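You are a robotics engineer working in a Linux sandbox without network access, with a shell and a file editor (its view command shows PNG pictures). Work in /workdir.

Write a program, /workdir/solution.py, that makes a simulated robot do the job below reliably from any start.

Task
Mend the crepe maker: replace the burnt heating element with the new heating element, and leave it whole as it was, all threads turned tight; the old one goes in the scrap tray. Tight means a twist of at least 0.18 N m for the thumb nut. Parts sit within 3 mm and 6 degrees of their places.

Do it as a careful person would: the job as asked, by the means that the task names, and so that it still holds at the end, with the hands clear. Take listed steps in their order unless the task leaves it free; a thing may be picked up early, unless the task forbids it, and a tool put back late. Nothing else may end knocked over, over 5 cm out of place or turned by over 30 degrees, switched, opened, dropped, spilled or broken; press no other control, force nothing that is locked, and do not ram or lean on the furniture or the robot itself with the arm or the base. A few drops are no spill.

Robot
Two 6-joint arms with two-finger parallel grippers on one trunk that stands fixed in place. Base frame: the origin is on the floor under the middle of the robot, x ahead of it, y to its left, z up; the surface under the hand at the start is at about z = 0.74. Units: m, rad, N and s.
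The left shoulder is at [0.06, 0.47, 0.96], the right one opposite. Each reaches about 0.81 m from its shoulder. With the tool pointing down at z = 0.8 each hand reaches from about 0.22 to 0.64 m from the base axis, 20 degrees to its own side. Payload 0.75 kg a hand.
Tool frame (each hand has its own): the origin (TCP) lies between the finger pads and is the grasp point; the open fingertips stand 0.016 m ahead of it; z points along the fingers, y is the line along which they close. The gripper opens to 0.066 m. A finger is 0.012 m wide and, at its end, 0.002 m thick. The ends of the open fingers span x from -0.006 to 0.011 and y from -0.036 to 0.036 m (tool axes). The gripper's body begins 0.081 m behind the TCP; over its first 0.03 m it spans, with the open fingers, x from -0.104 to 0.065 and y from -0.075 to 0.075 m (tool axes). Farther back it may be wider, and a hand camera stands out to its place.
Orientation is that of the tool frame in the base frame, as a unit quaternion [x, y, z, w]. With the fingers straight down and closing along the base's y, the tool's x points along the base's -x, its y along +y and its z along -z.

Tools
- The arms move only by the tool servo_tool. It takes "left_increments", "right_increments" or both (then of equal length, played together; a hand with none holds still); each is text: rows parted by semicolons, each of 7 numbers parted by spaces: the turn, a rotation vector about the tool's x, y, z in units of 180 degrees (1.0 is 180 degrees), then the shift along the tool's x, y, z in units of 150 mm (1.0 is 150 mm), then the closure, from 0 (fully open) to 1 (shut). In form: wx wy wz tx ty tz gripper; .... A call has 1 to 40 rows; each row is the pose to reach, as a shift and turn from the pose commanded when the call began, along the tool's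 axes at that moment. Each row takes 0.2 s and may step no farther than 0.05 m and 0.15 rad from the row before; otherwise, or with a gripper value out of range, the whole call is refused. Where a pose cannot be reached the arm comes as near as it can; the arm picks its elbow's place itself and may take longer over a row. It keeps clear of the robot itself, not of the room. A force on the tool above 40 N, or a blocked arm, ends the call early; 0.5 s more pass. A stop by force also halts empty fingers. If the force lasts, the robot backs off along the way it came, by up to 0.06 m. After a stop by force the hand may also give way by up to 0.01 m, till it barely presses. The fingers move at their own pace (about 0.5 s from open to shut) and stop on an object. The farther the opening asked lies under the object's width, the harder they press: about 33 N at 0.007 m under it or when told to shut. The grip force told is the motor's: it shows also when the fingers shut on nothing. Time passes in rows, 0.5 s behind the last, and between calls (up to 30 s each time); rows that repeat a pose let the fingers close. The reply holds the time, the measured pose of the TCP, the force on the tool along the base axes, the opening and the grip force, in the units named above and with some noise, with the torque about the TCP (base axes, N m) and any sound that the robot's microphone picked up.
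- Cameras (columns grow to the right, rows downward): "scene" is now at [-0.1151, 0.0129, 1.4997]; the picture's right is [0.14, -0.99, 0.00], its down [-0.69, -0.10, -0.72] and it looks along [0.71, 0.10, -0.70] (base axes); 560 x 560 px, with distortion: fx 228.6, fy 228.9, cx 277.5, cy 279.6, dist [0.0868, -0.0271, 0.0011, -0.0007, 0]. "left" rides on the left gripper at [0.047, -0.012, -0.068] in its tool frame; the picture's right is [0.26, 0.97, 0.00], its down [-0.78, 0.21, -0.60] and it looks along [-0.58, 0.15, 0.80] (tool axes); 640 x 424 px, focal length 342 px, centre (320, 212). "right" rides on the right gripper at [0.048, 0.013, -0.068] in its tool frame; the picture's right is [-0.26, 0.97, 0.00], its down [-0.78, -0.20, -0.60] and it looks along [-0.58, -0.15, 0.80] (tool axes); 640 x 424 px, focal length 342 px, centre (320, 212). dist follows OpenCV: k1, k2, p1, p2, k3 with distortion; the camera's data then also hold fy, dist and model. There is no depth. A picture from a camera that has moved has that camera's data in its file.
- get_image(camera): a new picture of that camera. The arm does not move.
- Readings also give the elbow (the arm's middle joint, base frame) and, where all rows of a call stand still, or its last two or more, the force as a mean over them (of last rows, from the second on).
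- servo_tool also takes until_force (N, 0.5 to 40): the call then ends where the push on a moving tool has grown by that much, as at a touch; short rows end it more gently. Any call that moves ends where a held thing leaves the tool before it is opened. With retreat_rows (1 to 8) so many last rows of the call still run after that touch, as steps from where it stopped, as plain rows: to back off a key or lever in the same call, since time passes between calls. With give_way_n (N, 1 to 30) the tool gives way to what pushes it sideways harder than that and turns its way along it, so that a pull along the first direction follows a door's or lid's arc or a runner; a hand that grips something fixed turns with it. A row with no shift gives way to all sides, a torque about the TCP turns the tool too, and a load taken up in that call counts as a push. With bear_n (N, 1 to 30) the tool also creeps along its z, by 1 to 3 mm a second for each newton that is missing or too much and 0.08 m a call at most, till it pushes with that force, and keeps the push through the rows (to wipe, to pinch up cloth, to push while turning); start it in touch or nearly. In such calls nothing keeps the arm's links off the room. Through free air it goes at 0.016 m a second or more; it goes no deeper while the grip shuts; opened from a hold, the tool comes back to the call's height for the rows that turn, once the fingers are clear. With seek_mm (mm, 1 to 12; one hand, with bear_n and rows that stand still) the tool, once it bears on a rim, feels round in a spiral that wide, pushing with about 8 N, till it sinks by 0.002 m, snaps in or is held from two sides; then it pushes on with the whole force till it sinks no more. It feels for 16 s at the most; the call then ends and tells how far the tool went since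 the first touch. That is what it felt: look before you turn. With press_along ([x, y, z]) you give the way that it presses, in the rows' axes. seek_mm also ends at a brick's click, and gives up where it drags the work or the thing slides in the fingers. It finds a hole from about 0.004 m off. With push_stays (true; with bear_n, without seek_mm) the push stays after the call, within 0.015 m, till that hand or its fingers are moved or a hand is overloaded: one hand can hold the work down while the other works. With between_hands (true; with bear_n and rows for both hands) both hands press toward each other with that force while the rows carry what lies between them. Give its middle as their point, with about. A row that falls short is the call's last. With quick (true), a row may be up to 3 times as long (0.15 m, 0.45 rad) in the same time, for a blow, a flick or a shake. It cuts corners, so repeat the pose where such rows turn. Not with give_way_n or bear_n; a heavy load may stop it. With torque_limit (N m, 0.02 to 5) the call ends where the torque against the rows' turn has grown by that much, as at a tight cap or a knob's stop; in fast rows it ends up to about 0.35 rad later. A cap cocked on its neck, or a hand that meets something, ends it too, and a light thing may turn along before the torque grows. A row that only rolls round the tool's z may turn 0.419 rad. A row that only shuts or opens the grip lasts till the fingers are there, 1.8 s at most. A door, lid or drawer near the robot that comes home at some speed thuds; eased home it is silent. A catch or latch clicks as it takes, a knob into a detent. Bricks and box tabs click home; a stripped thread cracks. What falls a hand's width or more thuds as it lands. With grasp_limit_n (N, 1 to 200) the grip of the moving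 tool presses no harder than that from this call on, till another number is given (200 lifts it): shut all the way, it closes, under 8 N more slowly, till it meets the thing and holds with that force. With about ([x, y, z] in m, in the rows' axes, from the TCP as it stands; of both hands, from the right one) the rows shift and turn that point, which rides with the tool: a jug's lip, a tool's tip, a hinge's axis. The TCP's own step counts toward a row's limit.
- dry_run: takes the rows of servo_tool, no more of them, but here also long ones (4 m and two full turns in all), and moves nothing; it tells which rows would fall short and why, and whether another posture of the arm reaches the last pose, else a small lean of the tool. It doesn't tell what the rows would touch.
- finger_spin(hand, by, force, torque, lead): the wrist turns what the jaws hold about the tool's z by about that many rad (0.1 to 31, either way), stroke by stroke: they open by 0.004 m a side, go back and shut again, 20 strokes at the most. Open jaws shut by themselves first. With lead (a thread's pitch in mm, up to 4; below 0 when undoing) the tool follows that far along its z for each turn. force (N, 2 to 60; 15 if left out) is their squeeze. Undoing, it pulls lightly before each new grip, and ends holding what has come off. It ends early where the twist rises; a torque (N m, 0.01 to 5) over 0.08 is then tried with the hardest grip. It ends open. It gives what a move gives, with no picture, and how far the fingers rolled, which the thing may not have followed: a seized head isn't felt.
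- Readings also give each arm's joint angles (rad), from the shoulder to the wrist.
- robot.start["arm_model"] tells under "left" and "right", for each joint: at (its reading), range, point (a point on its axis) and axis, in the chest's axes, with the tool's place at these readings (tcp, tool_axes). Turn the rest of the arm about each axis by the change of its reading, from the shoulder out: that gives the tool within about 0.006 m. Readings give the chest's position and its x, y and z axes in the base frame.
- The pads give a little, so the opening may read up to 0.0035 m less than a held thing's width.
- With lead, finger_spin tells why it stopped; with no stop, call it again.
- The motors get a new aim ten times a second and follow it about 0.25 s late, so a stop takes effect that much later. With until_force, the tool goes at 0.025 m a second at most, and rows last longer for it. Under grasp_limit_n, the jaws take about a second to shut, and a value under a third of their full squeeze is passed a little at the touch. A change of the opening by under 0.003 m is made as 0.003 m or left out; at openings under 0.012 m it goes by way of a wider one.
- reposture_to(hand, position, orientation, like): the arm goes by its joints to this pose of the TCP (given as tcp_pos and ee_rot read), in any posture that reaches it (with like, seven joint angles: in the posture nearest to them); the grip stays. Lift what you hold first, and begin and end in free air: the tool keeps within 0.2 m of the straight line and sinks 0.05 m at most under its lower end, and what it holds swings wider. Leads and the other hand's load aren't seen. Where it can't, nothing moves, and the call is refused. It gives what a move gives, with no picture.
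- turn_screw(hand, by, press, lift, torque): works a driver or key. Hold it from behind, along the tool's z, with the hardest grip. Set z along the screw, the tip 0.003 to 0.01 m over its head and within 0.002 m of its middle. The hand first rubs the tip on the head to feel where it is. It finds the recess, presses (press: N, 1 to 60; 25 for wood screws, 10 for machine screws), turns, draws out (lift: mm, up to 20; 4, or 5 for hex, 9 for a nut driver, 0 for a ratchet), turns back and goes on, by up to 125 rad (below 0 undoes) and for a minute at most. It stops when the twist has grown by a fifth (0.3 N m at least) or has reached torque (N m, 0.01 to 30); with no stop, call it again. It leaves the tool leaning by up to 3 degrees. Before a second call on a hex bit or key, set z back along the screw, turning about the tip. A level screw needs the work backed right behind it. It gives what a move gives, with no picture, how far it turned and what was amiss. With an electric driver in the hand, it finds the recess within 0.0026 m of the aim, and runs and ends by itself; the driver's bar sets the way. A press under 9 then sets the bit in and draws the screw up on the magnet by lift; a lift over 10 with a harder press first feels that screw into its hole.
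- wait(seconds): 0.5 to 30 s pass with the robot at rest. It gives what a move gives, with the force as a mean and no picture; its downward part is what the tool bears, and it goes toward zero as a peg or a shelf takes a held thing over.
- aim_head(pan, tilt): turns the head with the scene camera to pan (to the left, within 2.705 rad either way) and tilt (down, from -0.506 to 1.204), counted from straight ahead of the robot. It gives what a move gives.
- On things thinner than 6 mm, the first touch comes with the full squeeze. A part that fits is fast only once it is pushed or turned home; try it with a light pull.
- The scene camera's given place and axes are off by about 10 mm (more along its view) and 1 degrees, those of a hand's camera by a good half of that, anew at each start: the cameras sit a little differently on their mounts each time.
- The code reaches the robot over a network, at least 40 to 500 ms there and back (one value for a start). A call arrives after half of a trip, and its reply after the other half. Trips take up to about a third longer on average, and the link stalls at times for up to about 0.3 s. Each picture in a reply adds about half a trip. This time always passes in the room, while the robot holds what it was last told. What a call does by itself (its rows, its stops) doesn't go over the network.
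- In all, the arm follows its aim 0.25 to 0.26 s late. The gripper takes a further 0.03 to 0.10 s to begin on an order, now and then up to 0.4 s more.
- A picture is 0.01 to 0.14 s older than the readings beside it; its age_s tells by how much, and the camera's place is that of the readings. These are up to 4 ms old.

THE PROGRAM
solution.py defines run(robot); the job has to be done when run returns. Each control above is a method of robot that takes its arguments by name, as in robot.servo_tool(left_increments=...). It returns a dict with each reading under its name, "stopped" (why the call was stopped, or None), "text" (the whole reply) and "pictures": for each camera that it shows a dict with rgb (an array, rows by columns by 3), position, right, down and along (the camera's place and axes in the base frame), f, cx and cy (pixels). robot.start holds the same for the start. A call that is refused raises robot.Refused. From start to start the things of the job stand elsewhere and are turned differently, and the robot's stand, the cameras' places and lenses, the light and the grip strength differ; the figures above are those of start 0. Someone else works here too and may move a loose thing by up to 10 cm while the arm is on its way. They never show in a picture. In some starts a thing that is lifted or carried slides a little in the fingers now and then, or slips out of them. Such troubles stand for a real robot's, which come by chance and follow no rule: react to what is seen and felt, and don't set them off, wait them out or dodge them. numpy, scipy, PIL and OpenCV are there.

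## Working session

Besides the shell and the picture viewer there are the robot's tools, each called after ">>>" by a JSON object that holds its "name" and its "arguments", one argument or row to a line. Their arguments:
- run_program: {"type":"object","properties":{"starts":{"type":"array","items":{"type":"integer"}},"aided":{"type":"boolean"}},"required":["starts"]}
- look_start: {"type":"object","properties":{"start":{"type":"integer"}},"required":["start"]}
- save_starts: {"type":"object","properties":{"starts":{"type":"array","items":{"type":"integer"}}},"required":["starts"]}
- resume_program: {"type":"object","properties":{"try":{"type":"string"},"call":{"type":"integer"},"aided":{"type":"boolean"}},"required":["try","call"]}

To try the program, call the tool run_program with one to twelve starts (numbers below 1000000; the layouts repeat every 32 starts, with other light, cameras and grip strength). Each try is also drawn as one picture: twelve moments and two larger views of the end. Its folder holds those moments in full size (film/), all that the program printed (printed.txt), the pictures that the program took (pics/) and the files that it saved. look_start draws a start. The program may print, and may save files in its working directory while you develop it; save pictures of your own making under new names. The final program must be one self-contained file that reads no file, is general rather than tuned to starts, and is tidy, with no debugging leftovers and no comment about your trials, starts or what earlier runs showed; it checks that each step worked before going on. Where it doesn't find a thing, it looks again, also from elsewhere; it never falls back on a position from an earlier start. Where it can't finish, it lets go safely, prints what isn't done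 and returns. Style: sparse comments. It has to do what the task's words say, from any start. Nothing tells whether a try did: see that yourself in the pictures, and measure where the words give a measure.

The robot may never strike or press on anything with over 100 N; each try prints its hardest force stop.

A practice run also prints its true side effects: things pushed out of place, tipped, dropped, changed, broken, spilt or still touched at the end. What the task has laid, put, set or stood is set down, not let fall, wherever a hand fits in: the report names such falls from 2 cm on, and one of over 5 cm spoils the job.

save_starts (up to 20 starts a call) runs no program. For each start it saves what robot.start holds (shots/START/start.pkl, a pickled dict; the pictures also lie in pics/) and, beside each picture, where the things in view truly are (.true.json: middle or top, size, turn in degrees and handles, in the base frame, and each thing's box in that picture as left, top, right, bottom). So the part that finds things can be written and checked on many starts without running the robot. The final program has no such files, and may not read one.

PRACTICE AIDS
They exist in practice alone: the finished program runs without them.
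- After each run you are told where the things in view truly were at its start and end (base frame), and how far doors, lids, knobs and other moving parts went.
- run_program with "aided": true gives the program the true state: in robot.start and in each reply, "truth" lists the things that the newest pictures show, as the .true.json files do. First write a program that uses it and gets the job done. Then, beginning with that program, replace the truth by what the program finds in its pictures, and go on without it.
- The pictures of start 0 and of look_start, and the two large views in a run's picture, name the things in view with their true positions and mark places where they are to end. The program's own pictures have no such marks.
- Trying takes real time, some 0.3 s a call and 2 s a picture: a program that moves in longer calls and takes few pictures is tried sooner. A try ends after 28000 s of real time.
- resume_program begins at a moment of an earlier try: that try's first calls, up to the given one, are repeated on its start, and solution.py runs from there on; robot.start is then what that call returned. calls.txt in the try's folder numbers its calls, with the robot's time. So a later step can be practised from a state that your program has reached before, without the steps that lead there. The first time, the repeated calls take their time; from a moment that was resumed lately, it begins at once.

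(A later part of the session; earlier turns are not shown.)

```bash
cd /workdir/dev; cat src/30_shapes* src/40_arm* src/45_table*
```

```text
# ---------------------------------------------------------------- the things, in mm

MOUNT = {'left': tf((0.0476, -0.0126, -0.068), (-0.5435, -0.4183, 1.2643)),
         'right': tf((0.0476, 0.0126, -0.068), (-0.4479, -0.5818, 1.759))}


def finger_corners(opening, back):
    """The four corners of a finger's cross-section, back mm behind its tip."""
    y, z = opening / 2 / MM, 16 - back
    return np.array([(x, y + thick, z) for thick in (0.099 * back, 2.08 + 0.432 * back)
                     for x in (7.73 + 0.203 * back, -2.06 - 0.359 * back)])


def fingers_shape(opening):
    s = Shape(1.0)
    for mirror in ((1, 1, 1), (1, -1, 1)):
        tip, near, mid, far = (finger_corners(opening, back) * mirror for back in (0, 1, 26, 40))
        s.line(tip[0], tip[1])
        s.line(near[1], far[1])
        s.line(near[2], mid[2])
    return s


def mask_fingers(pic, mount, opening):
    for mirror in ((1, 1, 1), (1, -1, 1)):
        base = np.array([(x, opening / 2 / MM + y, z) for x in (-25, 30) for y in (4, 32) for z in (-22, -55)])
        for P in (np.vstack([finger_corners(opening, back) for back in (0, 62)]), base):
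            uv = pic.project(apply(inv(mount), P * mirror * MM))
            hull = cv2.convexHull(np.clip(uv, -5000, 5000).astype(np.int32))
            cv2.fillConvexPoly(pic.free, hull, 0)
            cv2.polylines(pic.free, [hull], True, 0, 7)


def housing_shape():
    s = Shape()
    s.box((-146.6, -116.6, 0), (146.6, 116.6, 60.3), foot=False)
    s.circle(0, 0, 60.5, 99.8)
    for x in (-130, 130):
        s.drum(x, 0, 11.9, 60.5, 103.4)
        s.drum(x, 0, 2.85, 103.4, 122, foot=False, top=False)
    s.drum(0, 0, 9, 61.5, 74.6, top=False)
    s.drum(0, 0, 2.85, 74.6, 97.5, foot=False, top=False)
    s.box((-21.8, -89.8, 60.5), (21.8, -60.2, 65.8), foot=False)
    return s


def plate_shape():
    s = Shape()
    s.drum(0, 0, 109.4, 33.2, 42.3)
    s.drum(0, 0, 107.7, 0, 33.2, top=False)
    for g in (-1, 1):
        s.box((100 * g, -17.9, 31), (165 * g, 17.9, 36.5))
        s.box((157.3 * g, -27.7, 21.2), (176.8 * g, 27.7, 41.6), r=3.7)
        s.circle(130 * g, 0, 36.6, 3.9)
    return s


def nut_shape():
    s = Shape(1.0)
    s.drum(0, 0, 13.75, 6.3, 18.1)
    s.drum(0, 0, 7.6, 0, 6.3, top=False)
    s.circle(0, 0, 18.1, 3.05)
    return s


def bar_shape():
    s = Shape()
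    s.box((-79.7, -10, 0), (79.7, 10, 10))
    for x in (-50, 0, 50):
        s.circle(x, 0, 10, 3.63)
    return s


def element_shape():
    s = Shape()
    s.box((-19.9, -87.8, 0.5), (19.9, -62.1, 24.6))
    for side in (-1, 1):
        s.circle(0, 0, 4.2, 71.9, r=3.9, side=side)
    return s


def tray_shape():
    s = Shape(3.0)
    s.box((-110, -107.5, 0), (110, 107.5, 22))
    return s


def patch(x, y0, y1):
    """Points that cover a rectangle on the table."""
    axes = [np.linspace(a, b, int((b - a) / 18) + 2) for a, b in ((-x, x), (y0, y1))]
    return np.stack(np.meshgrid(*axes, [0.0]), -1).reshape(-1, 3) * MM


def hoops(*radii):
    angles = [np.linspace(0, 2 * np.pi, int(r / 2.5) + 2)[1:] for r in radii]
    return np.vstack([r * MM * np.c_[np.cos(a), np.sin(a), 0 * a] for r, a in zip(radii, angles)])


HOUSING, PLATE, NUT, BAR = housing_shape(), plate_shape(), nut_shape(), bar_shape()
ELEMENT, TRAY = element_shape(), tray_shape()


# ---------------------------------------------------------------- the robot

class Trouble(Exception):
    pass


FRICTION = np.array([5, 9, 7, 4, 3, 6]) * 1e-3
SLACK = np.array([0, 20, 0, 0, 0, 6]) * 1e-3
STIFFNESS = np.array([75, 180, 180, 50, 130, 20])
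ARM_DOUBT = [0.02, 0.012, 0.018, 0.05, 0.04, 0.05] + [0.7 * MM] * 3 + [0.2 * DEG] * 3
OPEN = 0.066


def closure(opening):
    return float(np.clip(1 - opening / OPEN, 0, 1))


class Rig:
    def __init__(self, robot):
        self.robot, self.now = robot, robot.start
        self.state = np.zeros(24)
        self.doubt = np.diag(np.square(ARM_DOUBT * 2 + [0] * 6))
        self.anchor = np.eye(4)
        self.left, self.right = Arm(self, 'left', 0), Arm(self, 'right', 12)

    def call(self, tool, **arguments):
        self.now = {**self.now, **getattr(self.robot, tool)(**arguments)}
        return self.now

    def set_anchor(self, T):
        """Takes a thing that stands level at a known height, somewhere near T, as the mark to learn from."""
        self.anchor = flat(*T[:2, 3], TABLE, yaw_of(T))
        self.doubt[24:], self.doubt[:, 24:] = 0, 0
        self.doubt[24:, 24:] = np.diag(np.square([0.05, 0.05, 0.5 * MM, 0.1 * DEG, 0.1 * DEG, 0.3]))

    def picture(self, camera):
        return Picture(self.call('get_image', camera=camera)['pictures'][camera])

    def play(self, aims, free=False, **options):
        """Plays a list of commanded poses and finger openings for each arm. False if it was cut short."""
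        count = max(len(steps) for steps in aims.values())
        aims = {arm: arm.script(steps, count) for arm, steps in aims.items()}
        for k in range(0, count, 40):
            before = {arm: arm.q for arm in aims}
            rows = {arm.name + '_increments': arm.rows(path[k:k + 40]) for arm, path in aims.items()}
            reply = self.call('servo_tool', **rows, **options)
            cut = bool(reply['stopped']) or 'out of reach' in reply['text']
            for arm, path in aims.items():
                arm.aim = path[k:k + 40][-1][0]
                if cut:
                    arm.aim = arm.read_pose()
                elif free and k + 40 >= count:
                    arm.rebase(before[arm])
            for arm in aims:
                arm.check_load()
            if cut:
                return False
        return True

    def move(self, aims, free=False):
        if not self.play(aims, free):
            raise Trouble('a move was cut short (%s)' % (self.now['stopped'] or 'out of reach'))

    def ease(self, *arms):
        """Stops pressing."""
        self.play({arm: [blend(arm.aim, arm.read_pose(), t) for t in (0.5, 1)] for arm in arms})


class Arm:
    """One arm. Poses are true ones: what the joints read, corrected by what the camera has shown."""

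    def __init__(self, rig, name, first):
        self.rig, self.name, self.side, self.first = rig, name, SIDE[name], first
        self.aim = self.read_pose()
        self.grip = closure(self.opening)
        self.mount = MOUNT[name]
        self.way = np.zeros(6)
        self.load, self.carried = None, np.eye(4)
        self.views = 0

    @property
    def error(self):
        """Offsets of the six joints and of the camera's mount."""
        return self.rig.state[self.first:self.first + 12]

    def read(self, what):
        return self.rig.now[self.name + '_' + what]

    def read_pose(self):
        return tf(self.read('tcp_pos'), Rotation.from_quat(self.read('ee_rot')).as_rotvec())

    @property
    def opening(self):
        return self.read('opening')

    def joints_of(self, T):
        q = inverse(self.side, T)
        read = np.delete(self.read('joint angles'), 2)
        return q if np.abs(q - read).max() < 0.1 else read

    @property
    def q(self):
        return self.joints_of(self.read_pose())

    def true(self, q):
        return forward(self.side, q + self.error[:6])

    @property
    def pose(self):
        return self.true(self.q)

    @property
    def load_pose(self):
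        return self.camera(self.q) @ self.carried

    def placing(self, P):
        """The tool pose that brings the load to the pose P."""
        return P @ inv(self.load_pose) @ self.pose

    def solve(self, T):
        return inverse(self.side, T) - self.error[:6]

    def reaches(self, *poses, spare=0.0):
        q, margin = np.array([self.solve(T) for T in poses]), spare * np.array([0.1, 0.1, 0.45, 0.1, 0.1, 0.1])
        return bool(np.all(q > LOW + margin) and np.all(q < HIGH - margin))

    def check_load(self):
        part = self.load
        if part and self.grip == 1 and self.opening < part.width - 0.006:
            part.pose, part.astray, self.load = self.load_pose, True, None
            raise Trouble('the %s has slipped out of the fingers' % part.name)

    def sag(self, q):
        """How far the joints have to be led to bear the load."""
        return jacobian(self.side, q)[2] * self.load.weight / STIFFNESS if self.load and self.load.weight else 0.0

    def lead(self):
        return self.joints_of(self.aim) - self.q - self.sag(self.q)

    def rebase(self, before):
        """After a move through free air the command can only be a friction's breadth from the joints."""
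        q, lead = self.q, np.clip(self.lead(), -1.4 * FRICTION, 1.4 * FRICTION)
        self.aim = forward(self.side, q + self.sag(q) + np.where(np.abs(q - before) > 0.012, self.way * FRICTION, lead))

    def script(self, steps, count):
        aim, out = self.aim, []
        for step in steps:
            if np.ndim(step):
                aim = step
            else:
                self.grip = closure(step)
            out.append((aim, self.grip))
        return out + out[-1:] * (count - len(out))

    def rows(self, script):
        back = inv(self.aim)
        return '; '.join(' '.join('%.6f' % v for v in (*rotvec(back @ T) / np.pi, *(back @ T)[:3, 3] / 0.15, grip))
                         for T, grip in script)

    def aims(self, joints):
        """Commands that lead each joint by its friction, so that the tool follows the path."""
        q, lead, out = self.q, np.clip(self.lead(), -2 * FRICTION, 2 * FRICTION), []
        for target in joints:
            moves = np.abs(target - q) > 2.5e-3
            self.way = np.where(moves, np.sign(target - q), self.way)
            lead = np.where(moves, self.way * FRICTION, lead)
            q = np.where(moves, target, q)
            out.append(forward(self.side, q + lead + self.sag(q)))
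        return out

    def straight(self, A, B, step):
        move = twist(inv(A) @ B)
        n = int(max(norm(move[:3]) / step, norm(move[3:]) / 0.1)) + 1
        return [self.solve(blend(A, B, k / n)) for k in range(1, n + 1)]

    def arc(self, A, B):
        """Joints from pose A to pose B that never dip below both; a long roll is made first, by itself."""
        a, b = self.solve(A), self.solve(B)
        n = int(max(np.abs(b - a)[:5].max() / 0.09, norm((B - A)[:3, 3]) / 0.03)) + 1
        excess = b[5] - a[5] - np.clip(b[5] - a[5], -0.06 * n - 0.3, 0.06 * n + 0.3)
        rolls = int(np.ceil(abs(excess) / 0.39))
        joints = [a + np.eye(6)[5] * excess * (k + 1) / rolls for k in range(rolls)]
        a = a + np.eye(6)[5] * excess
        for n in range(n, 99):
            poses = [self.true(a + (b - a) * k / n) for k in range(n + 1)]
            poses = [up(max(0, min(A[2, 3], B[2, 3]) - T[2, 3])) @ T for T in poses]
            steps = np.array([twist(inv(S) @ T) for S, T in zip(poses, poses[1:])])
            if norm(steps[:, :3]).max() < 0.033 and norm(steps[:, 3:]).max() < 0.115:
                break
        return joints + [self.solve(T) for T in poses[1:]]

    def checked(self, joints):
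        if np.isnan(joints).any() or (np.abs(np.clip(joints[-1], LOW, HIGH) - joints[-1]) > 0.1).any():
            raise Trouble('a pose is out of reach of the %s arm' % self.name)
        return self.aims(joints)

    def path(self, poses, step=0.02):
        return self.checked([q for A, B in zip([self.pose] + list(poses), poses) for q in self.straight(A, B, step)])

    def route(self, T, height=0.0):
        """Up, across with the tool no lower than height, and down."""
        A, B = (up(max(0, height - P[2, 3])) @ P for P in (self.pose, T))
        self.checked([self.solve(A), self.solve(B)])
        return self.checked(self.straight(self.pose, A, 0.03) * int(height > self.pose[2, 3]) + self.arc(A, B)
                            + self.straight(B, T, 0.03) * int(height > T[2, 3]))

    def swing(self, T, height=0.0):
        self.rig.move({self: self.route(T, height)}, free=True)

    def line(self, *poses, step=0.02, free=True):
        self.rig.move({self: self.path(poses, step)}, free)

    def fingers(self, opening):
        self.rig.play({self: [opening]})

    def joint_steps(self, point, shift, turn=None):
        """Steps of the shoulder and the wrist that shift a point held by the hand and turn it about the vertical."""
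        J = jacobian(self.side, self.q + self.error[:6])
        J = np.vstack([J[:3] + np.cross(J[3:].T, point - self.pose[:3, 3]).T, J[5]])
        used, wanted = ([1, 3, 4], shift) if turn is None else ([1, 3, 4, 5], np.r_[shift, turn])
        steps = np.zeros(6)
        steps[used] = np.linalg.solve(J[:len(used), used], wanted)
        return steps

    def nudged(self, steps):
        """Commands for small steps of single joints; one that turns back first takes up its slack."""
        way = np.where(steps != 0, np.sign(steps), self.way)
        start, self.way = self.joints_of(self.aim) + (way - self.way) / 2 * SLACK, way
        n = int(np.abs(steps).max() / 0.012) + 1
        return [forward(self.side, start + steps * k / n) for k in range(1, n + 1)]

    def pressing(self, T, force):
        """The command that holds the tool at T while it exerts a force."""
        q = self.solve(T)
        return forward(self.side, q + jacobian(self.side, q)[:3].T @ force / STIFFNESS)

    def settle(self, T, tolerance=1.5 * MM, tries=2):
        for _ in range(tries):
            if norm((T - self.pose)[:3, 3]) < tolerance:
                return
            self.line(T)

    # the camera

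    def camera(self, q):
        return self.true(q) @ tf(self.error[6:9], self.error[9:]) @ self.mount

    def look(self, mask=True):
        pic = self.rig.picture(self.name)
        pic.q = self.q
        pic.pose = self.camera(pic.q)
        if mask:
            mask_fingers(pic, self.mount, self.opening)
        return pic

    def view(self, target, distance, yaw, pitch=0.0, row=0.25):
        """The tool pose that shows a point above the middle of the picture."""
        T = down((0, 0, 0), yaw, pitch)
        return tf(np.asarray(target) - apply(T @ self.mount, unit(np.array([0, -row, 1])) * distance)) @ T

    def find_mount(self):
        """Finds where the camera sits, from the fingers' outline at two openings."""
        prior, spread = inv(MOUNT[self.name]), np.array([4 * MM] * 3 + [0.4 * DEG] * 3)
        stiff = np.diag(spread ** -2)
        for opening in (OPEN, 0.036):
            self.fingers(opening)
            pic, shape = self.look(mask=False), fingers_shape(self.opening)
            starts = swing(pic, shape, prior, zooms=(0.88, 0.94, 1, 1.06, 1.12), keep=8) if opening == OPEN else [prior]
            fit = max((refine(pic, shape, T, stiff, prior=prior) for T in starts), key=lambda f: f.count)
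            log('mount %.2f' % fit.share, mmdeg(MOUNT[self.name] @ fit.T))
            if fit.share < 0.8:
                self.fingers(OPEN)
                return False
            prior, stiff = fit.T, stiff + fit.info
        self.mount = inv(prior)
        self.fingers(OPEN)
        return True

    def learn(self, pic, fit, creep=0.0):
        """Kalman update of the arms' offsets and the anchor's pose from a view of the anchor."""
        rig = self.rig
        P, joints = rig.doubt, np.arange(6) + self.first
        P[joints, joints] += 0.7e-3 ** 2
        P[[24, 25, 29], [24, 25, 29]] += np.square([1, 1, 6]) * creep ** 2
        state, anchor = rig.state, rig.anchor

        def residual(x):
            rig.state = state + x[:24]
            return twist(inv(fit.T) @ inv(self.camera(pic.q)) @ anchor @ tf(x[24:27], x[27:]))

        R = 4 * np.linalg.inv(fit.info + np.eye(6)) + np.diag(np.square([0.2 * MM] * 3 + [0.1 * DEG] * 3))
        x = np.zeros(30)
        for _ in range(2):
            r = residual(x)
            H = np.array([(residual(x + 1e-5 * e) - r) / 1e-5 for e in np.eye(30)]).T
            K = P @ H.T @ np.linalg.inv(H @ P @ H.T + R)
            x = K @ (H @ x - r)
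        rig.state, rig.anchor = state + x[:24], anchor @ tf(x[24:27], x[27:])
        rig.doubt = P - K @ H @ P
        self.views += 1
        pic.pose = self.camera(pic.q)


# ---------------------------------------------------------------- the table, from the scene camera

CELL = 0.005
GRID = np.stack(np.meshgrid(np.arange(0.1, 1.1, CELL), np.arange(-1.1, 1.1, CELL), [TABLE], indexing='ij'), -1)[:, :, 0]


def cells(P):
    index = np.round((P[..., :2] - GRID[0, 0, :2]) / CELL).astype(int)
    return np.clip(index[..., 0], 0, GRID.shape[0] - 1), np.clip(index[..., 1], 0, GRID.shape[1] - 1)


def distances(mask):
    return np.minimum(cv2.distanceTransform((~mask).astype(np.uint8), cv2.DIST_L2, 5), 1000) * CELL


def opened(mask, width):
    kernel = cv2.getStructuringElement(cv2.MORPH_ELLIPSE, (int(width / CELL) | 1,) * 2)
    return cv2.morphologyEx(mask.astype(np.uint8), cv2.MORPH_OPEN, kernel) > 0


def stretch(flags, index):
    """The first and last index of the unbroken run of true flags round an index."""
    gaps = np.flatnonzero(~flags)
    return gaps[gaps < index].max(initial=-1) + 1, gaps[gaps > index].min(initial=len(flags)) - 1


class Table:
    """A top view of the table: its edges, the red tray, grey rings, and how far each place is from other things."""

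    def __init__(self, pic, known, M):
        uv = pic.pixel(GRID)
        r, g, b = cv2.split(np.log(cv2.GaussianBlur(pic.sample(uv, pic.rgb).astype(np.float32), (0, 0), 0.7) + 3))
        hidden = np.zeros(g.shape, np.uint8)
        for points in known:
            shadow = np.array(cells(pic.on_level(pic.pixel(points), TABLE))[::-1]).T
            cv2.fillConvexPoly(hidden, cv2.convexHull(shadow), 1)
        hidden = distances(hidden > 0) < 0.025
        beside = ~hidden & (np.abs(GRID[..., :2] - M[:2, 3]) < (0.08, 0.5)).all(-1)
        self.light, self.grey, red = (c - np.median(c[beside]) for c in (g, b - r, r - g))
        wood = (np.abs(self.grey) < 0.25) & (np.abs(red) < 0.15) & (self.light > -0.8) & pic.usable(uv)
        red = opened(red > 0.45, 0.03)
        hidden |= distances(red) < 0.035
        other = opened(~(wood | hidden), 0.06)
        i, j = cells(M[:3, 3])
        front = stretch(other[:, j - 80:j + 80].mean(1) < 0.4, i - 20)[0]
        right, left = stretch(other[front + 6:front + 46].mean(0) < 0.6, j)
        self.low, self.high = GRID[front + 1, right + 1, :2], GRID[-1, left - 1, :2]
        top = distances(~self.over(GRID)) > 0.03
        self.room = distances(opened(other & top, 0.05))
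        self.bare = top & ~hidden
        self.tray = self.find_tray(red & top)

    def over(self, P, overhang=0.0):
        return ((P[..., :2] > self.low - overhang) & (P[..., :2] < self.high + overhang)).all(-1)

    def find_tray(self, red):
        blobs = [b for b in cv2.findContours(red.astype(np.uint8), cv2.RETR_EXTERNAL, cv2.CHAIN_APPROX_NONE)[0]
                 if 0.025 < cv2.contourArea(b) * CELL ** 2 < 0.08]
        if not blobs:
            return None
        (j, i), _, angle = cv2.minAreaRect(max(blobs, key=cv2.contourArea))
        return flat(*GRID[round(i) - 2, round(j)], wrap(-4 * angle * DEG) / 4)

    def rings(self):
        """Likely poses of an element: a thin grey ring on bare wood, with a light block on it."""
        r = np.hypot(*np.mgrid[-20:21, -20:21]) * CELL / MM
        ring, around = np.abs(r - 72) < 5, (np.abs(r - 72) > 12) & (r < 96)
        grey = np.clip(self.grey, -0.1, 0.3)
        score = cv2.filter2D(grey, -1, ring / ring.sum() - 1.5 * around / around.sum()) * self.bare
        peaks = np.argwhere((score == cv2.dilate(score, np.ones((21, 21)))) & (score > 0.05))
        block, poses = cv2.GaussianBlur(grey * (self.light > -0.15), (0, 0), 2.5), []
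        for i, j in sorted(peaks, key=lambda k: -score[tuple(k)])[:3]:
            options = np.array([flat(*GRID[i, j], yaw) for yaw in np.arange(0, 360, 5) * DEG])
            poses.append(options[block[cells(options[:, :3] @ (0, -0.075, 0, 1) + 0.008 * X)].argmax()])
        return poses
```

```bash
cd /workdir/dev; cat src/50_planner* src/55_looking* src/60_handling*
```

```text
# ---------------------------------------------------------------- the parts, and where they can be held and laid

PAD = np.array([0.0026, 0, 0.016])
CLEAR = TABLE + 0.19
HAND_BOXES = np.array([[(-104, -75, -160), (70, 75, -81)], [(-35, -60, -81), (75, 60, -45)],
                       [(-22, -50, -45), (20, 50, 16)]]) * MM
HAND_RIM = np.array([(x, y, -0.09) for x in (-0.104, -0.02, 0.07) for y in (-0.075, 0, 0.075)])
MAKER_FOOT = patch(147, -117, 117)


def tips(p, yaw=0.0, pitch=0.0):
    return down(p, yaw, pitch) @ tf(-PAD)


def raised(T):
    return up(max(0.0, CLEAR - T[2, 3])) @ T


class Part:
    """A part: its seat in the maker, the spot and width at which it is held (mm), and the room it needs on the table."""

    def __init__(self, name, shape, foot, seat=(0, 0, 0), spot=(0, 0, 0), width=0.0, alike=1, pitches=(0,), weight=0.0):
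        self.name, self.shape, self.foot, self.weight = name, shape, foot, weight
        self.seat, self.spot, self.width = tf(np.array(seat) * MM), np.array(spot) * MM, width * MM
        self.turns = [rz(2 * np.pi * k / alike) for k in range(alike)]
        self.grips = [tips(self.spot, yaw, pitch) for pitch in pitches for yaw in (0, np.pi)[:2 if alike == 1 else 1]]
        self.pose, self.park = None, None
        self.fitted, self.astray = True, False


class Planner:
    def __init__(self, robot):
        self.rig = Rig(robot)
        self.arms = self.left, self.right = self.rig.left, self.rig.right
        self.plate = Part('plate', PLATE, np.vstack([hoops(20, 50, 80, 109), patch(177, -35, 35)]), (0, 0, 72.5),
                          (167, 0, 29.5), 55.4, weight=5.2)
        self.nuts = [Part(name + ' thumb nut', NUT, hoops(14, 32), (x, 0, z), (0, 0, 10), 27, alike=12)
                     for name, x, z in (('left', -130, 109), ('right', 130, 109), ('inner', 0, 84.4))]
        self.bar = Part('clamp bar', BAR, np.vstack([patch(80, -10, 10), patch(15, -28, 28)]), (0, 0, 74.4), (0, 0, 3),
                        20, alike=2)
        self.old, self.new = (Part(name + ' element', ELEMENT, np.vstack([hoops(74), patch(20, -105, -47)]), (0, 0, 66),
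                                   (0, -75, 11), 25.7, pitches=(0, 0.2, 0.35, 0.5, 0.6, 0.7)) for name in ('burnt', 'new'))
        self.tray = Part('scrap tray', TRAY, patch(110, -108, 108), alike=4)
        self.new.fitted = self.tray.fitted = False
        self.parts = [self.plate, self.new, self.old, self.bar, *self.nuts, self.tray]
        self.whole, self.open = (self.maker([self.plate, *self.nuts[:2]]).data[::5, :3], HOUSING.data[::3, :3])
        self.table, self.home = None, None

    def seat(self, part):
        return self.rig.anchor @ part.seat

    def maker(self, parts=None):
        shape = Shape().join(HOUSING)
        for part in parts or [p for p in self.parts if p.fitted]:
            shape.join(part.shape, part.seat[:3, 3])
        return shape

    def lying(self, *besides):
        return [p for p in self.parts if not p.fitted and p.pose is not None and p not in besides
                and all(arm.load is not p for arm in self.arms)]

    def can(self, arm, T, spare=1.0, near=None):
        """Whether a hand can come down to T, clear of the table's other things and of the points near."""
        if not arm.reaches(T, raised(T), spare=spare) or self.table.room[cells(apply(T, HAND_RIM))].min() < 0.012 * spare:
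            return False
        P = apply(inv(T), np.zeros((0, 3)) if near is None else near)
        return not any(((P > lo - 0.012 * spare) & (P < hi + 0.012 * spare)).all(1).any() for lo, hi in HAND_BOXES)

    def holdable(self, arm, part, P, grip, spare=1.0, M=None):
        """Of the poses that are all the same as P for this part, the one that suits the wrist best, or None."""
        near = apply(self.rig.anchor if M is None else M, self.open if part in (self.bar, self.nuts[2]) else self.whole)
        poses = sorted((P @ turn for turn in part.turns), key=lambda Q: abs(np.nan_to_num(arm.solve(Q @ grip)[5])))
        return next((Q for Q in poses if self.can(arm, Q @ grip, spare, near)), None)

    def grips_at(self, arm, part, P, grips=None, spare=1.0, M=None):
        return [G for G in (part.grips if grips is None else grips) if self.holdable(arm, part, P, G, spare, M) is not None]

    def handle_grip(self, arm, *places, M=None, spare=1.0):
        """How a hand can hold its handle of the plate at all of these places, or None."""
        near = apply(self.rig.anchor if M is None else M, self.open)
        near = near[near[:, 2] > TABLE + 0.03]
        for pitch in (0.2, 0.35, 0.5, 0.62, 0.72):
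            grip = tips(self.plate.spot * (-arm.side, 1, 1), np.pi * (arm.side < 0), pitch)
            if all(self.can(arm, P @ grip, spare, near if P[2, 3] < TABLE + 0.03 else None) for P in places):
                return grip
        return None

    def room_beside(self, taken):
        mask = np.zeros(GRID.shape[:2], bool)
        mask[cells(np.vstack(taken))] = True
        return np.minimum(distances(mask), self.table.room)

    def free_places(self, foot, near, yaws, taken, gap, overhang=0.0, reach=0.4):
        """Level poses at which a footprint is clear of the points taken, the nearest and the first yaws first."""
        room, middles = self.room_beside(taken), GRID[::3, ::3].reshape(-1, 3)
        middles = middles[(norm(middles[:, :2] - near) < reach) & self.table.over(middles)]
        found = []
        for k, yaw in enumerate(yaws):
            P = middles[:, None] + apply(rz(yaw), foot)
            free = middles[self.table.over(P, overhang).all(1) & (room[cells(P)].min(1) > gap)]
            found += [(cost + 0.004 * k, *p, yaw) for cost, p in zip(norm(free[:, :2] - near), free)]
        return (flat(*row[1:]) for row in sorted(found))

    def plate_park(self, M, spare=1.0):
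        """Where both hands can set the plate down, to the right of the maker at M."""
        seat = M @ self.plate.seat
        if any(self.handle_grip(arm, seat, M=M, spare=spare) is None for arm in self.arms):
            return None
        taken = [apply(M, MAKER_FOOT)] + [apply(p.pose, p.foot) for p in self.lying(self.plate, self.new)]
        places = self.free_places(self.plate.foot, (self.table.low[0] + 0.12, M[1, 3] - 0.44),
                                  np.array([-90, -82, -98, -74, -106]) * DEG, taken, 0.014, 0.012, 0.15)
        return next((P for P in places if all(self.handle_grip(arm, seat, P, M=M, spare=spare) is not None
                                              for arm in self.arms)), None)

    def parks(self, M, spare=1.0):
        """Places for all parts that still have to be laid aside while the maker stands at M, or None."""
        found, beside = {}, apply(M, (-0.2, 0, 0))[:2]
        if self.plate.fitted:
            found[self.plate] = self.plate_park(M, spare)
            if found[self.plate] is None:
                return None
        for part in (self.new, self.old, self.bar, *self.nuts):
            if part.park is None or part.fitted:
                others = {**{p: p.pose for p in self.lying(self.new if self.new.park is None else None)}, **found}
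                taken = [apply(M, MAKER_FOOT)] + [apply(P, p.foot) for p, P in others.items()]
                yaws = np.array([-90, 90, 0, 180, -45, 135, 45, -135][:8 // len(part.turns) or 1]) * DEG
                found[part] = next((P for P in self.free_places(part.foot, beside, yaws, taken, 0.01 + 0.006 * spare)
                                    if self.grips_at(self.left, part, P, part.grips[:2], spare, M)), None)
                if found[part] is None:
                    return None
        return found

    def workable(self, M, spare):
        nuts = [tips((M @ nut.seat)[:3, 3], yaw_of(M)) for nut in self.nuts]
        return all(self.can(self.left, T, spare) for T in nuts) and self.parks(M, spare) is not None

    def bench(self):
        """A pose of the maker, before the left arm, that leaves leeway for the work."""
        front, left = self.table.low[0], self.table.high[1]
        near = (front + 0.14 - 0.2 * max(0, front - 0.25), np.clip(left - 0.46, 0.19, 0.235))
        taken = [apply(p.pose, p.foot) for p in self.lying()]
        places = list(self.free_places(MAKER_FOOT, near, np.array([-97, -90, -104]) * DEG, taken, 0.01, 0.018, 0.1))
        for spare in (1.3, 0.9, 0.5):
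            for M in places[:4] + places[4:100:8]:
                if self.workable(M, spare):
                    return M
        return None


# ---------------------------------------------------------------- looking

TRACKED = np.array([4 * MM] * 3 + [1 * DEG] * 3)
ROUGH = np.array([15 * MM] * 3 + [4 * DEG] * 3)
FAR = np.array([20 * MM, 20 * MM, 8 * MM, 1 * DEG, 1 * DEG, 5 * DEG])
LYING = np.array([8 * MM, 8 * MM, 3 * MM, 0.7 * DEG, 0.7 * DEG, 5 * DEG])
HELD = np.array([3 * MM] * 3 + [4 * DEG] * 3)
HEAD_POSES = [(0.0, 0.8), (0.3, 0.9), (-0.3, 0.9)]


class Looking(Planner):
    def rest(self, *arms):
        """Takes hands out of the way and out of the scene camera's view."""
        poses = {arm: down((0.2, 0.7 * arm.side, 0.99), 0.5 * arm.side) for arm in arms}
        routes = {arm: arm.route(T, CLEAR) for arm, T in poses.items() if norm((T - arm.pose)[:3, 3]) > 0.05}
        if routes:
            self.rig.move(routes, free=True)

    def alone(self, arm):
        self.rest(*(other for other in self.arms if other is not arm))

    def face(self, arm, target, distance, turn=0.0):
        """Points a hand's camera at a target from above, if the arm can."""
        way = target - shoulder(arm.side)
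        for turn, pitch in ((t, p) for t in (turn, turn / 2, 0) for p in (-0.15, 0, 0.2, 0.4, 0.6, 0.8)):
            T = raised(arm.view(target, distance, np.arctan2(way[1], way[0]) + turn, pitch))
            if self.can(arm, T, 0.7):
                self.alone(arm)
                arm.swing(T, CLEAR)
                return True
        return False

    def see_load(self, arm, pic):
        for spread, reach in ((HELD, 18), (4 * HELD, 60)):
            fit = find(pic, arm.load.shape, arm.load_pose, spread, reach=reach)
            log('load %.2f %d' % (fit.share, fit.count), reach, mmdeg(inv(arm.carried) @ fit.T), 'tilt %.1f' % (tilt_of(pic.pose @ fit.T) / DEG))
            if fit.share > 0.65:
                arm.carried = fit.T
                return True
        return False

    def see(self, arm, need=False, moved=False):
        """Looks with a hand's camera, and notes where its load is and, if it shows, the maker."""
        pic, M = arm.look(), self.rig.anchor
        load_seen = not arm.load or self.see_load(arm, pic)
        hiding = [(arm.load.shape, arm.load_pose)] if arm.load else []
        tries = [(ROUGH, 84)] if moved or arm.views < 2 else [(TRACKED, 12), (ROUGH, 60)][:1 + need]
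        for spread, reach in tries:
            fit = find(pic, self.maker(), M, spread, hiding, reach)
            pic.maker_seen = fit.share > 0.66 and fit.count > (120 if reach > 20 else 70)
            if pic.maker_seen:
                if moved:
                    self.rig.set_anchor(M)
                arm.learn(pic, fit, 0.3 * MM if reach != 60 else 10 * MM)
                break
        log('maker %.2f %d' % (fit.share, fit.count), reach, mmdeg(inv(M) @ self.rig.anchor), mmdeg(inv(self.rig.anchor) @ pic.pose @ fit.T))
        if need and not (pic.maker_seen and load_seen):
            raise Trouble('the %s is not where it was expected' % ('maker' if load_seen else arm.load.name))
        return pic

    def spot(self, arm, pic, part, spread=LYING, reach=18, guess=None):
        """Finds a part that lies near where it is thought to be."""
        guess = part.pose if guess is None else guess
        fit = find(pic, part.shape, guess, spread, [(arm.load.shape, arm.load_pose)] if arm.load else [], reach)
        P = pic.pose @ fit.T
        log('spot', part.name, '%.2f %d' % (fit.share, fit.count), mmdeg(inv(guess) @ P))
        twins = [p.pose for p in self.lying(part) if p.shape is part.shape]
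        if fit.share < 0.68 or fit.count < 30 or any(norm((P - Q)[:3, 3]) < 0.02 for Q in twins):
            return False
        points = part.shape.data[:, :3]
        nearest = points[norm(apply(P, points) - arm.pose[:3, 3]).argmin()]
        part.pose, part.astray = flat(*(apply(P, nearest) - apply(rz(yaw_of(P)), nearest)), yaw_of(P)), False
        return True

    def scene(self, attempt=0):
        self.rest(*self.arms)
        if attempt:
            pan, tilt = HEAD_POSES[attempt - 1]
            self.rig.call('aim_head', pan=pan, tilt=tilt)
        return self.rig.picture('scene')

    def find_maker(self):
        """Finds the maker with the scene camera, and then from near by. It has its socket toward the robot."""
        for attempt in range(len(HEAD_POSES) + 1):
            pic, shape = self.scene(attempt), self.maker()
            guesses = scan(pic, shape, np.array([0.55, 0, TABLE]), (0.25, 0.6), np.arange(-175, 0, 7) * DEG, 5)
            fit = max((find(pic, shape, T, FAR) for T in guesses), key=lambda f: f.share * f.count)
            log('scene maker %.2f %d' % (fit.share, fit.count), mmdeg(pic.pose @ fit.T))
            if fit.share < 0.55:
                continue
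            self.rig.set_anchor(pic.pose @ fit.T)
            self.table = self.read_table(pic)
            seen = [self.face(self.left, apply(self.rig.anchor, (x, 0, 0.1)), distance, turn)
                    and self.see(self.left, moved=x == 0).maker_seen
                    for x, distance, turn in ((0, 0.33, 0), (0.02, 0.26, -0.9), (-0.1, 0.2, 1.0))]
            if sum(seen) >= 2:
                self.table = self.read_table(pic)
                return
        raise Trouble('the maker cannot be found')

    def read_table(self, pic):
        """Sets the scene camera's aim right by the maker, and maps the table."""
        M, shape, middle = self.rig.anchor, self.maker(), (0, 0, 0.07)
        fit = find(pic, shape, M, FAR)
        log('table: maker %.2f %d' % (fit.share, fit.count), mmdeg(inv(M) @ pic.pose @ fit.T))
        if fit.share > 0.55:
            pic.pose = pic.pose @ tf(w=np.cross(unit(apply(fit.T, middle)), unit(apply(inv(pic.pose) @ M, middle))))
        known = [(M, shape)] + [(p.pose, p.shape) for p in self.lying() if p is self.plate]
        return Table(pic, [apply(P, s.data[:, :3]) for P, s in known], M)

    def suggested(self, part):
        """Where the last scene picture shows something like the part."""
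        twins = [p.pose for p in self.lying(part) if p.shape is part.shape]
        poses = self.table.rings() if part.shape is ELEMENT else [self.table.tray] if part is self.tray else []
        return [P for P in poses if P is not None and all(norm((P - Q)[:2, 3]) > 0.05 for Q in twins)]

    def survey(self, *parts):
        for attempt in range(len(HEAD_POSES) + 1):
            if attempt or not parts:
                self.table = self.read_table(self.scene(max(0, attempt - 1)))
            if all(self.suggested(part) for part in parts):
                for part in parts:
                    part.pose, part.astray = self.suggested(part)[0], True
                log('table', self.table.low, self.table.high, [mmdeg(part.pose) for part in parts])
                return
        raise Trouble('the %s cannot be found' % ' or the '.join(part.name for part in parts))

    def guesses(self, part):
        middle = np.r_[part.pose[:2, 3], TABLE]
        yield middle
        if part.shape is ELEMENT or part is self.tray:
            self.survey()
            yield from (P[:3, 3] for P in self.suggested(part))
        for radius, count in ((0.1, 4), (0.22, 7)):
            for angle in np.arange(count) * 2 * np.pi / count:
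                yield middle + radius * rz(angle)[:3, 0]

    def search(self, part):
        """Looks for a part with the hand cameras: where it was, where the scene camera suggests, and round about."""
        yaws = [0] if part.shape is NUT else np.arange(0, 360 / len(part.turns), 8) * DEG
        for middle in self.guesses(part):
            arms = sorted(self.arms, key=lambda arm: norm(middle - shoulder(arm.side)))
            arm = self.table.over(middle, 0.03) and next((arm for arm in arms if self.face(arm, middle, 0.28)), None)
            if arm:
                pic = self.see(arm)
                for guess in scan(pic, part.shape, middle, 0.13, yaws, 5 if part.shape is NUT else 9):
                    if self.spot(arm, pic, part, LYING * (1, 1, 2, 2, 2, 1), guess=guess):
                        return
        raise Trouble('the %s cannot be found' % part.name)


# ---------------------------------------------------------------- taking, putting and fitting

FINGER_ROOM = 0.018


class Handling(Looking):
    def holds(self, arm, part):
        return abs(arm.opening - part.width) < 0.004

    def attach(self, arm, part, pose):
        arm.load, arm.carried = part, inv(arm.camera(arm.q)) @ pose
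        part.fitted = False

    def take(self, arm, part, grip):
        """Picks a part up, from its seat or from the table, at the tool pose grip in the part's frame."""
        self.alone(arm)
        arm.grip = closure(part.width + FINGER_ROOM)
        arm.swing(up(0.035) @ part.pose @ grip, CLEAR)
        pic = self.see(arm, need=part.fitted)
        if part.fitted:
            part.pose = self.seat(part)
            if not self.spot(arm, pic, part, TRACKED):
                raise Trouble('the %s is not in its seat' % part.name)
        elif not self.spot(arm, pic, part, reach=40):
            part.astray = True
            raise Trouble('the %s is not where it lay' % part.name)
        arm.line(part.pose @ grip, step=0.012)
        arm.settle(part.pose @ grip)
        arm.fingers(0)
        if not self.holds(arm, part):
            part.astray = not part.fitted
            raise Trouble('the fingers missed the %s' % part.name)
        self.attach(arm, part, part.pose)

    def lift(self, arm, height=0.03):
        arm.line(up(height) @ arm.pose, step=0.012)
        self.see(arm)

    def release(self, arm):
        part = arm.load
        part.pose, arm.load = arm.load_pose, None
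        arm.fingers(part.width + FINGER_ROOM)
        arm.line(up(0.035) @ arm.pose)

    def put(self, arm, place):
        part = arm.load
        arm.swing(arm.placing(up(0.014) @ place), CLEAR)
        self.see(arm)
        arm.line(arm.placing(up(0.0005) @ place), step=0.006, free=False)
        self.release(arm)
        part.astray = not self.spot(arm, arm.look(), part, guess=place)

    def lay(self, arm, places):
        """Puts what a hand holds down at the first of the places that it reaches."""
        grip = inv(arm.load_pose) @ arm.pose
        for spare, place in ((s, P) for s in (0.8, 0.2) for P in places):
            place = self.holdable(arm, arm.load, place, grip, spare)
            if place is not None:
                return self.put(arm, place)
        raise Trouble('there is no place within reach for the %s' % arm.load.name)

    def pick(self, arm, part, grips, spare):
        """Takes a part from the table with the first of the grips that the arm can use."""
        grips = self.grips_at(arm, part, part.pose, grips, spare)
        if grips:
            part.pose = self.holdable(arm, part, part.pose, grips[0], spare)
            self.take(arm, part, grips[0])
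            self.lift(arm)
        return bool(grips)

    def reaching(self, arm, part, places, spare):
        return [G for G in part.grips if any(self.grips_at(arm, part, P, [G], spare) for P in places)]

    def transfer(self, part, places):
        """Brings a part to one of the places; where no arm reaches both ends, by way of the table between them."""
        for _ in range(3):
            if part.astray:
                self.search(part)
            for spare in (1.0, 0.3):
                grips = {arm: self.reaching(arm, part, places, spare) for arm in self.arms}
                for arm in self.arms:
                    if self.pick(arm, part, grips[arm], spare):
                        return self.lay(arm, places)
                if self.hand_over(part, grips, spare):
                    break
        raise Trouble('the %s cannot be brought to its place' % part.name)

    def hand_over(self, part, grips, spare):
        giver, taker = self.arms if part.pose[1, 3] > 0 else self.arms[::-1]
        taken = [apply(self.rig.anchor, MAKER_FOOT)] + [apply(p.pose, p.foot) for p in self.lying(part)]
        usable = self.grips_at(giver, part, part.pose, None, spare)
        yaws = np.array([-90, -120, 180, -150, -60, 150, -30, 90, 120, 0]) * DEG
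        for P in self.free_places(part.foot, (self.table.low[0] + 0.13, -0.06), yaws, taken, 0.02, reach=0.16):
            if self.grips_at(giver, part, P, usable, spare + 0.2) and self.grips_at(taker, part, P, grips[taker], spare + 0.4):
                self.pick(giver, part, self.grips_at(giver, part, P, usable, spare + 0.2), spare)
                self.lay(giver, [P])
                return True
        return False

    # Below, holes names for each arm at work the point of the load that has to pass over a pin.

    def borne(self, holes):
        """The pose of a load that is held by one hand or by two."""
        if len(holes) == 1:
            return next(iter(holes)).load_pose
        a, b = (apply(arm.load_pose, holes[arm]) for arm in self.arms)
        x = unit(b - a)
        P = flat(*(a + b) / 2, np.arctan2(x[1], x[0])) @ ry(-np.arcsin(x[2]))
        return P @ tf(-sum(holes.values()) / 2)

    def bring(self, holes, *places, step=0.006, free=True):
        P, way = self.borne(holes), []
        for A, B in zip((P,) + places, places):
            move = twist(inv(A) @ B)
            n = int(max(norm(move[:3]) / step, norm(move[3:]) / 0.05)) + 1
            way += [blend(A, B, k / n) @ inv(P) for k in range(1, n + 1)]
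        self.rig.move({arm: arm.checked([arm.solve(D @ arm.pose) for D in way]) for arm in holes}, free)

    def offset(self, arm, hole):
        """How far a hole of the load is from its place, along the maker's axes."""
        return apply(inv(self.seat(arm.load)) @ arm.load_pose, hole) - hole

    def shoulder_step(self, arm, hole, height):
        """The step of the shoulder alone that lowers a hole to a height over its place."""
        depth = max(0.0, self.offset(arm, hole)[2] - height)
        return np.eye(6)[1] * arm.joint_steps(apply(arm.load_pose, hole), -depth * Z)[1]

    def sink(self, holes, height):
        self.rig.move({arm: arm.nudged(self.shoulder_step(arm, hole, height)) for arm, hole in holes.items()})
        for arm in holes:
            self.see(arm)
        log('sunk', [np.round((self.offset(arm, hole)) * 1e3, 1) for arm, hole in holes.items()], [arm.read('force') for arm in holes])
        return max(self.offset(arm, hole)[2] for arm, hole in holes.items())

    def aim_at(self, holes, mouth, oriented):
        """Hovers just over the pins' tips, and turns the wrists till the shoulders need only sink."""
        for _ in range(6):
            for arm in holes:
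                self.see(arm, need=True)
            misses = {arm: mouth * Z - self.offset(arm, hole) for arm, hole in holes.items()}
            along, steps = np.mean([miss[0] for miss in misses.values()]), {}
            for arm, hole in holes.items():
                shift = self.rig.anchor[:3, :3] @ (along, *misses[arm][1:])
                turn = wrap(yaw_of(self.rig.anchor) - yaw_of(arm.load_pose)) if oriented else None
                step = arm.joint_steps(apply(arm.load_pose, hole), shift, turn)
                step[1] *= 1 + 2 * MM / shift[2] if shift[2] < -3.2 * MM else 0
                steps[arm] = step * (np.abs(step) > [1, 0, 1, 2.2e-3, 2.2e-3, 5e-3])
            log('aim', [np.round(m * 1e3, 1) for m in misses.values()], [np.round(s * 1e3, 1) for s in steps.values()])
            if not np.any(list(steps.values())):
                return
            self.rig.move({arm: arm.nudged(step) for arm, step in steps.items()})

    def feel_round(self, holes, radius, oriented):
        """Circles with the wrists while the load bears on the pins."""
        t = np.arange(1, 19) / 18
        path = np.vstack([np.c_[np.cos(16 * t), np.sin(16 * t), 0 * t, np.sin(11 * t) / 0.09] * (radius * t)[:, None], np.zeros(4)])
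        aims = {}
        for arm, hole in holes.items():
            start, point = arm.joints_of(arm.aim), apply(arm.load_pose, hole)
            steps = [arm.joint_steps(point, p[:3], p[3] if oriented else None) * (0, 0, 0, 1, 1, 1) for p in path]
            aims[arm] = [forward(arm.side, start + step) for step in steps]
        self.rig.move(aims)

    def slip_on(self, holes, mouth, oriented=False):
        """Lowers the load till its holes have passed the tips of their pins, at the height mouth over its seat."""
        part = next(iter(holes)).load
        for attempt in range(4):
            seat = self.seat(part)
            if part.shape is NUT:
                seat = flat(*seat[:3, 3], yaw_of(self.borne(holes)))
            self.bring(holes, up(mouth + 0.008) @ seat, free=attempt == 0)
            self.aim_at(holes, mouth, oriented)
            if self.sink(holes, mouth - 0.005) < mouth - 0.002:
                return
            self.feel_round(holes, (3 + attempt) * MM, oriented)
            if self.sink(holes, mouth - 0.003) < mouth - 0.002:
                return
        raise Trouble('the %s does not go on' % part.name)

    def offer(self, part, seat, mouth):
        """Carries a part with the left hand to over its pins."""
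        arm = self.left
        if arm.load is part and tilt_of(inv(arm.load_pose) @ arm.pose) > 0.1:
            self.lay(arm, [part.park])
        if arm.load is not part:
            if part.astray:
                self.search(part)
            grips = [G for G in part.grips[:2] if self.can(arm, seat @ G, 0.5)]
            if not self.pick(arm, part, grips, 0.3):
                self.transfer(part, [part.park])
                raise Trouble('the %s lay out of reach' % part.name)
        arm.swing(arm.placing(up(mouth + 0.02) @ seat), CLEAR)
        self.see(arm, need=True)
        if tilt_of(inv(arm.load_pose) @ arm.pose) > 0.1:
            raise Trouble('the %s is askew in the fingers' % part.name)

    def leave_seated(self, arm):
        """Lets go of a part in its seat, and looks whether it sits right."""
        part = arm.load
        self.rig.ease(arm)
        self.release(arm)
        part.fitted = True
        self.check_seated(arm, part)

    def check_seated(self, arm, part):
        pic = self.see(arm, need=True)
        fit = find(pic, part.shape, self.seat(part), TRACKED * (1, 1, 1, 3, 3, 3), [(HOUSING, self.rig.anchor)])
        P = inv(self.seat(part)) @ pic.pose @ fit.T
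        say('seated', part.name, '%.2f' % fit.share, mmdeg(P), np.round((apply(P, part.spot) - part.spot) * 1e3, 1))
        return fit.share > 0.6 and norm(apply(P, part.spot) - part.spot) < 0.0025 and tilt_of(P) < 3 * DEG
```

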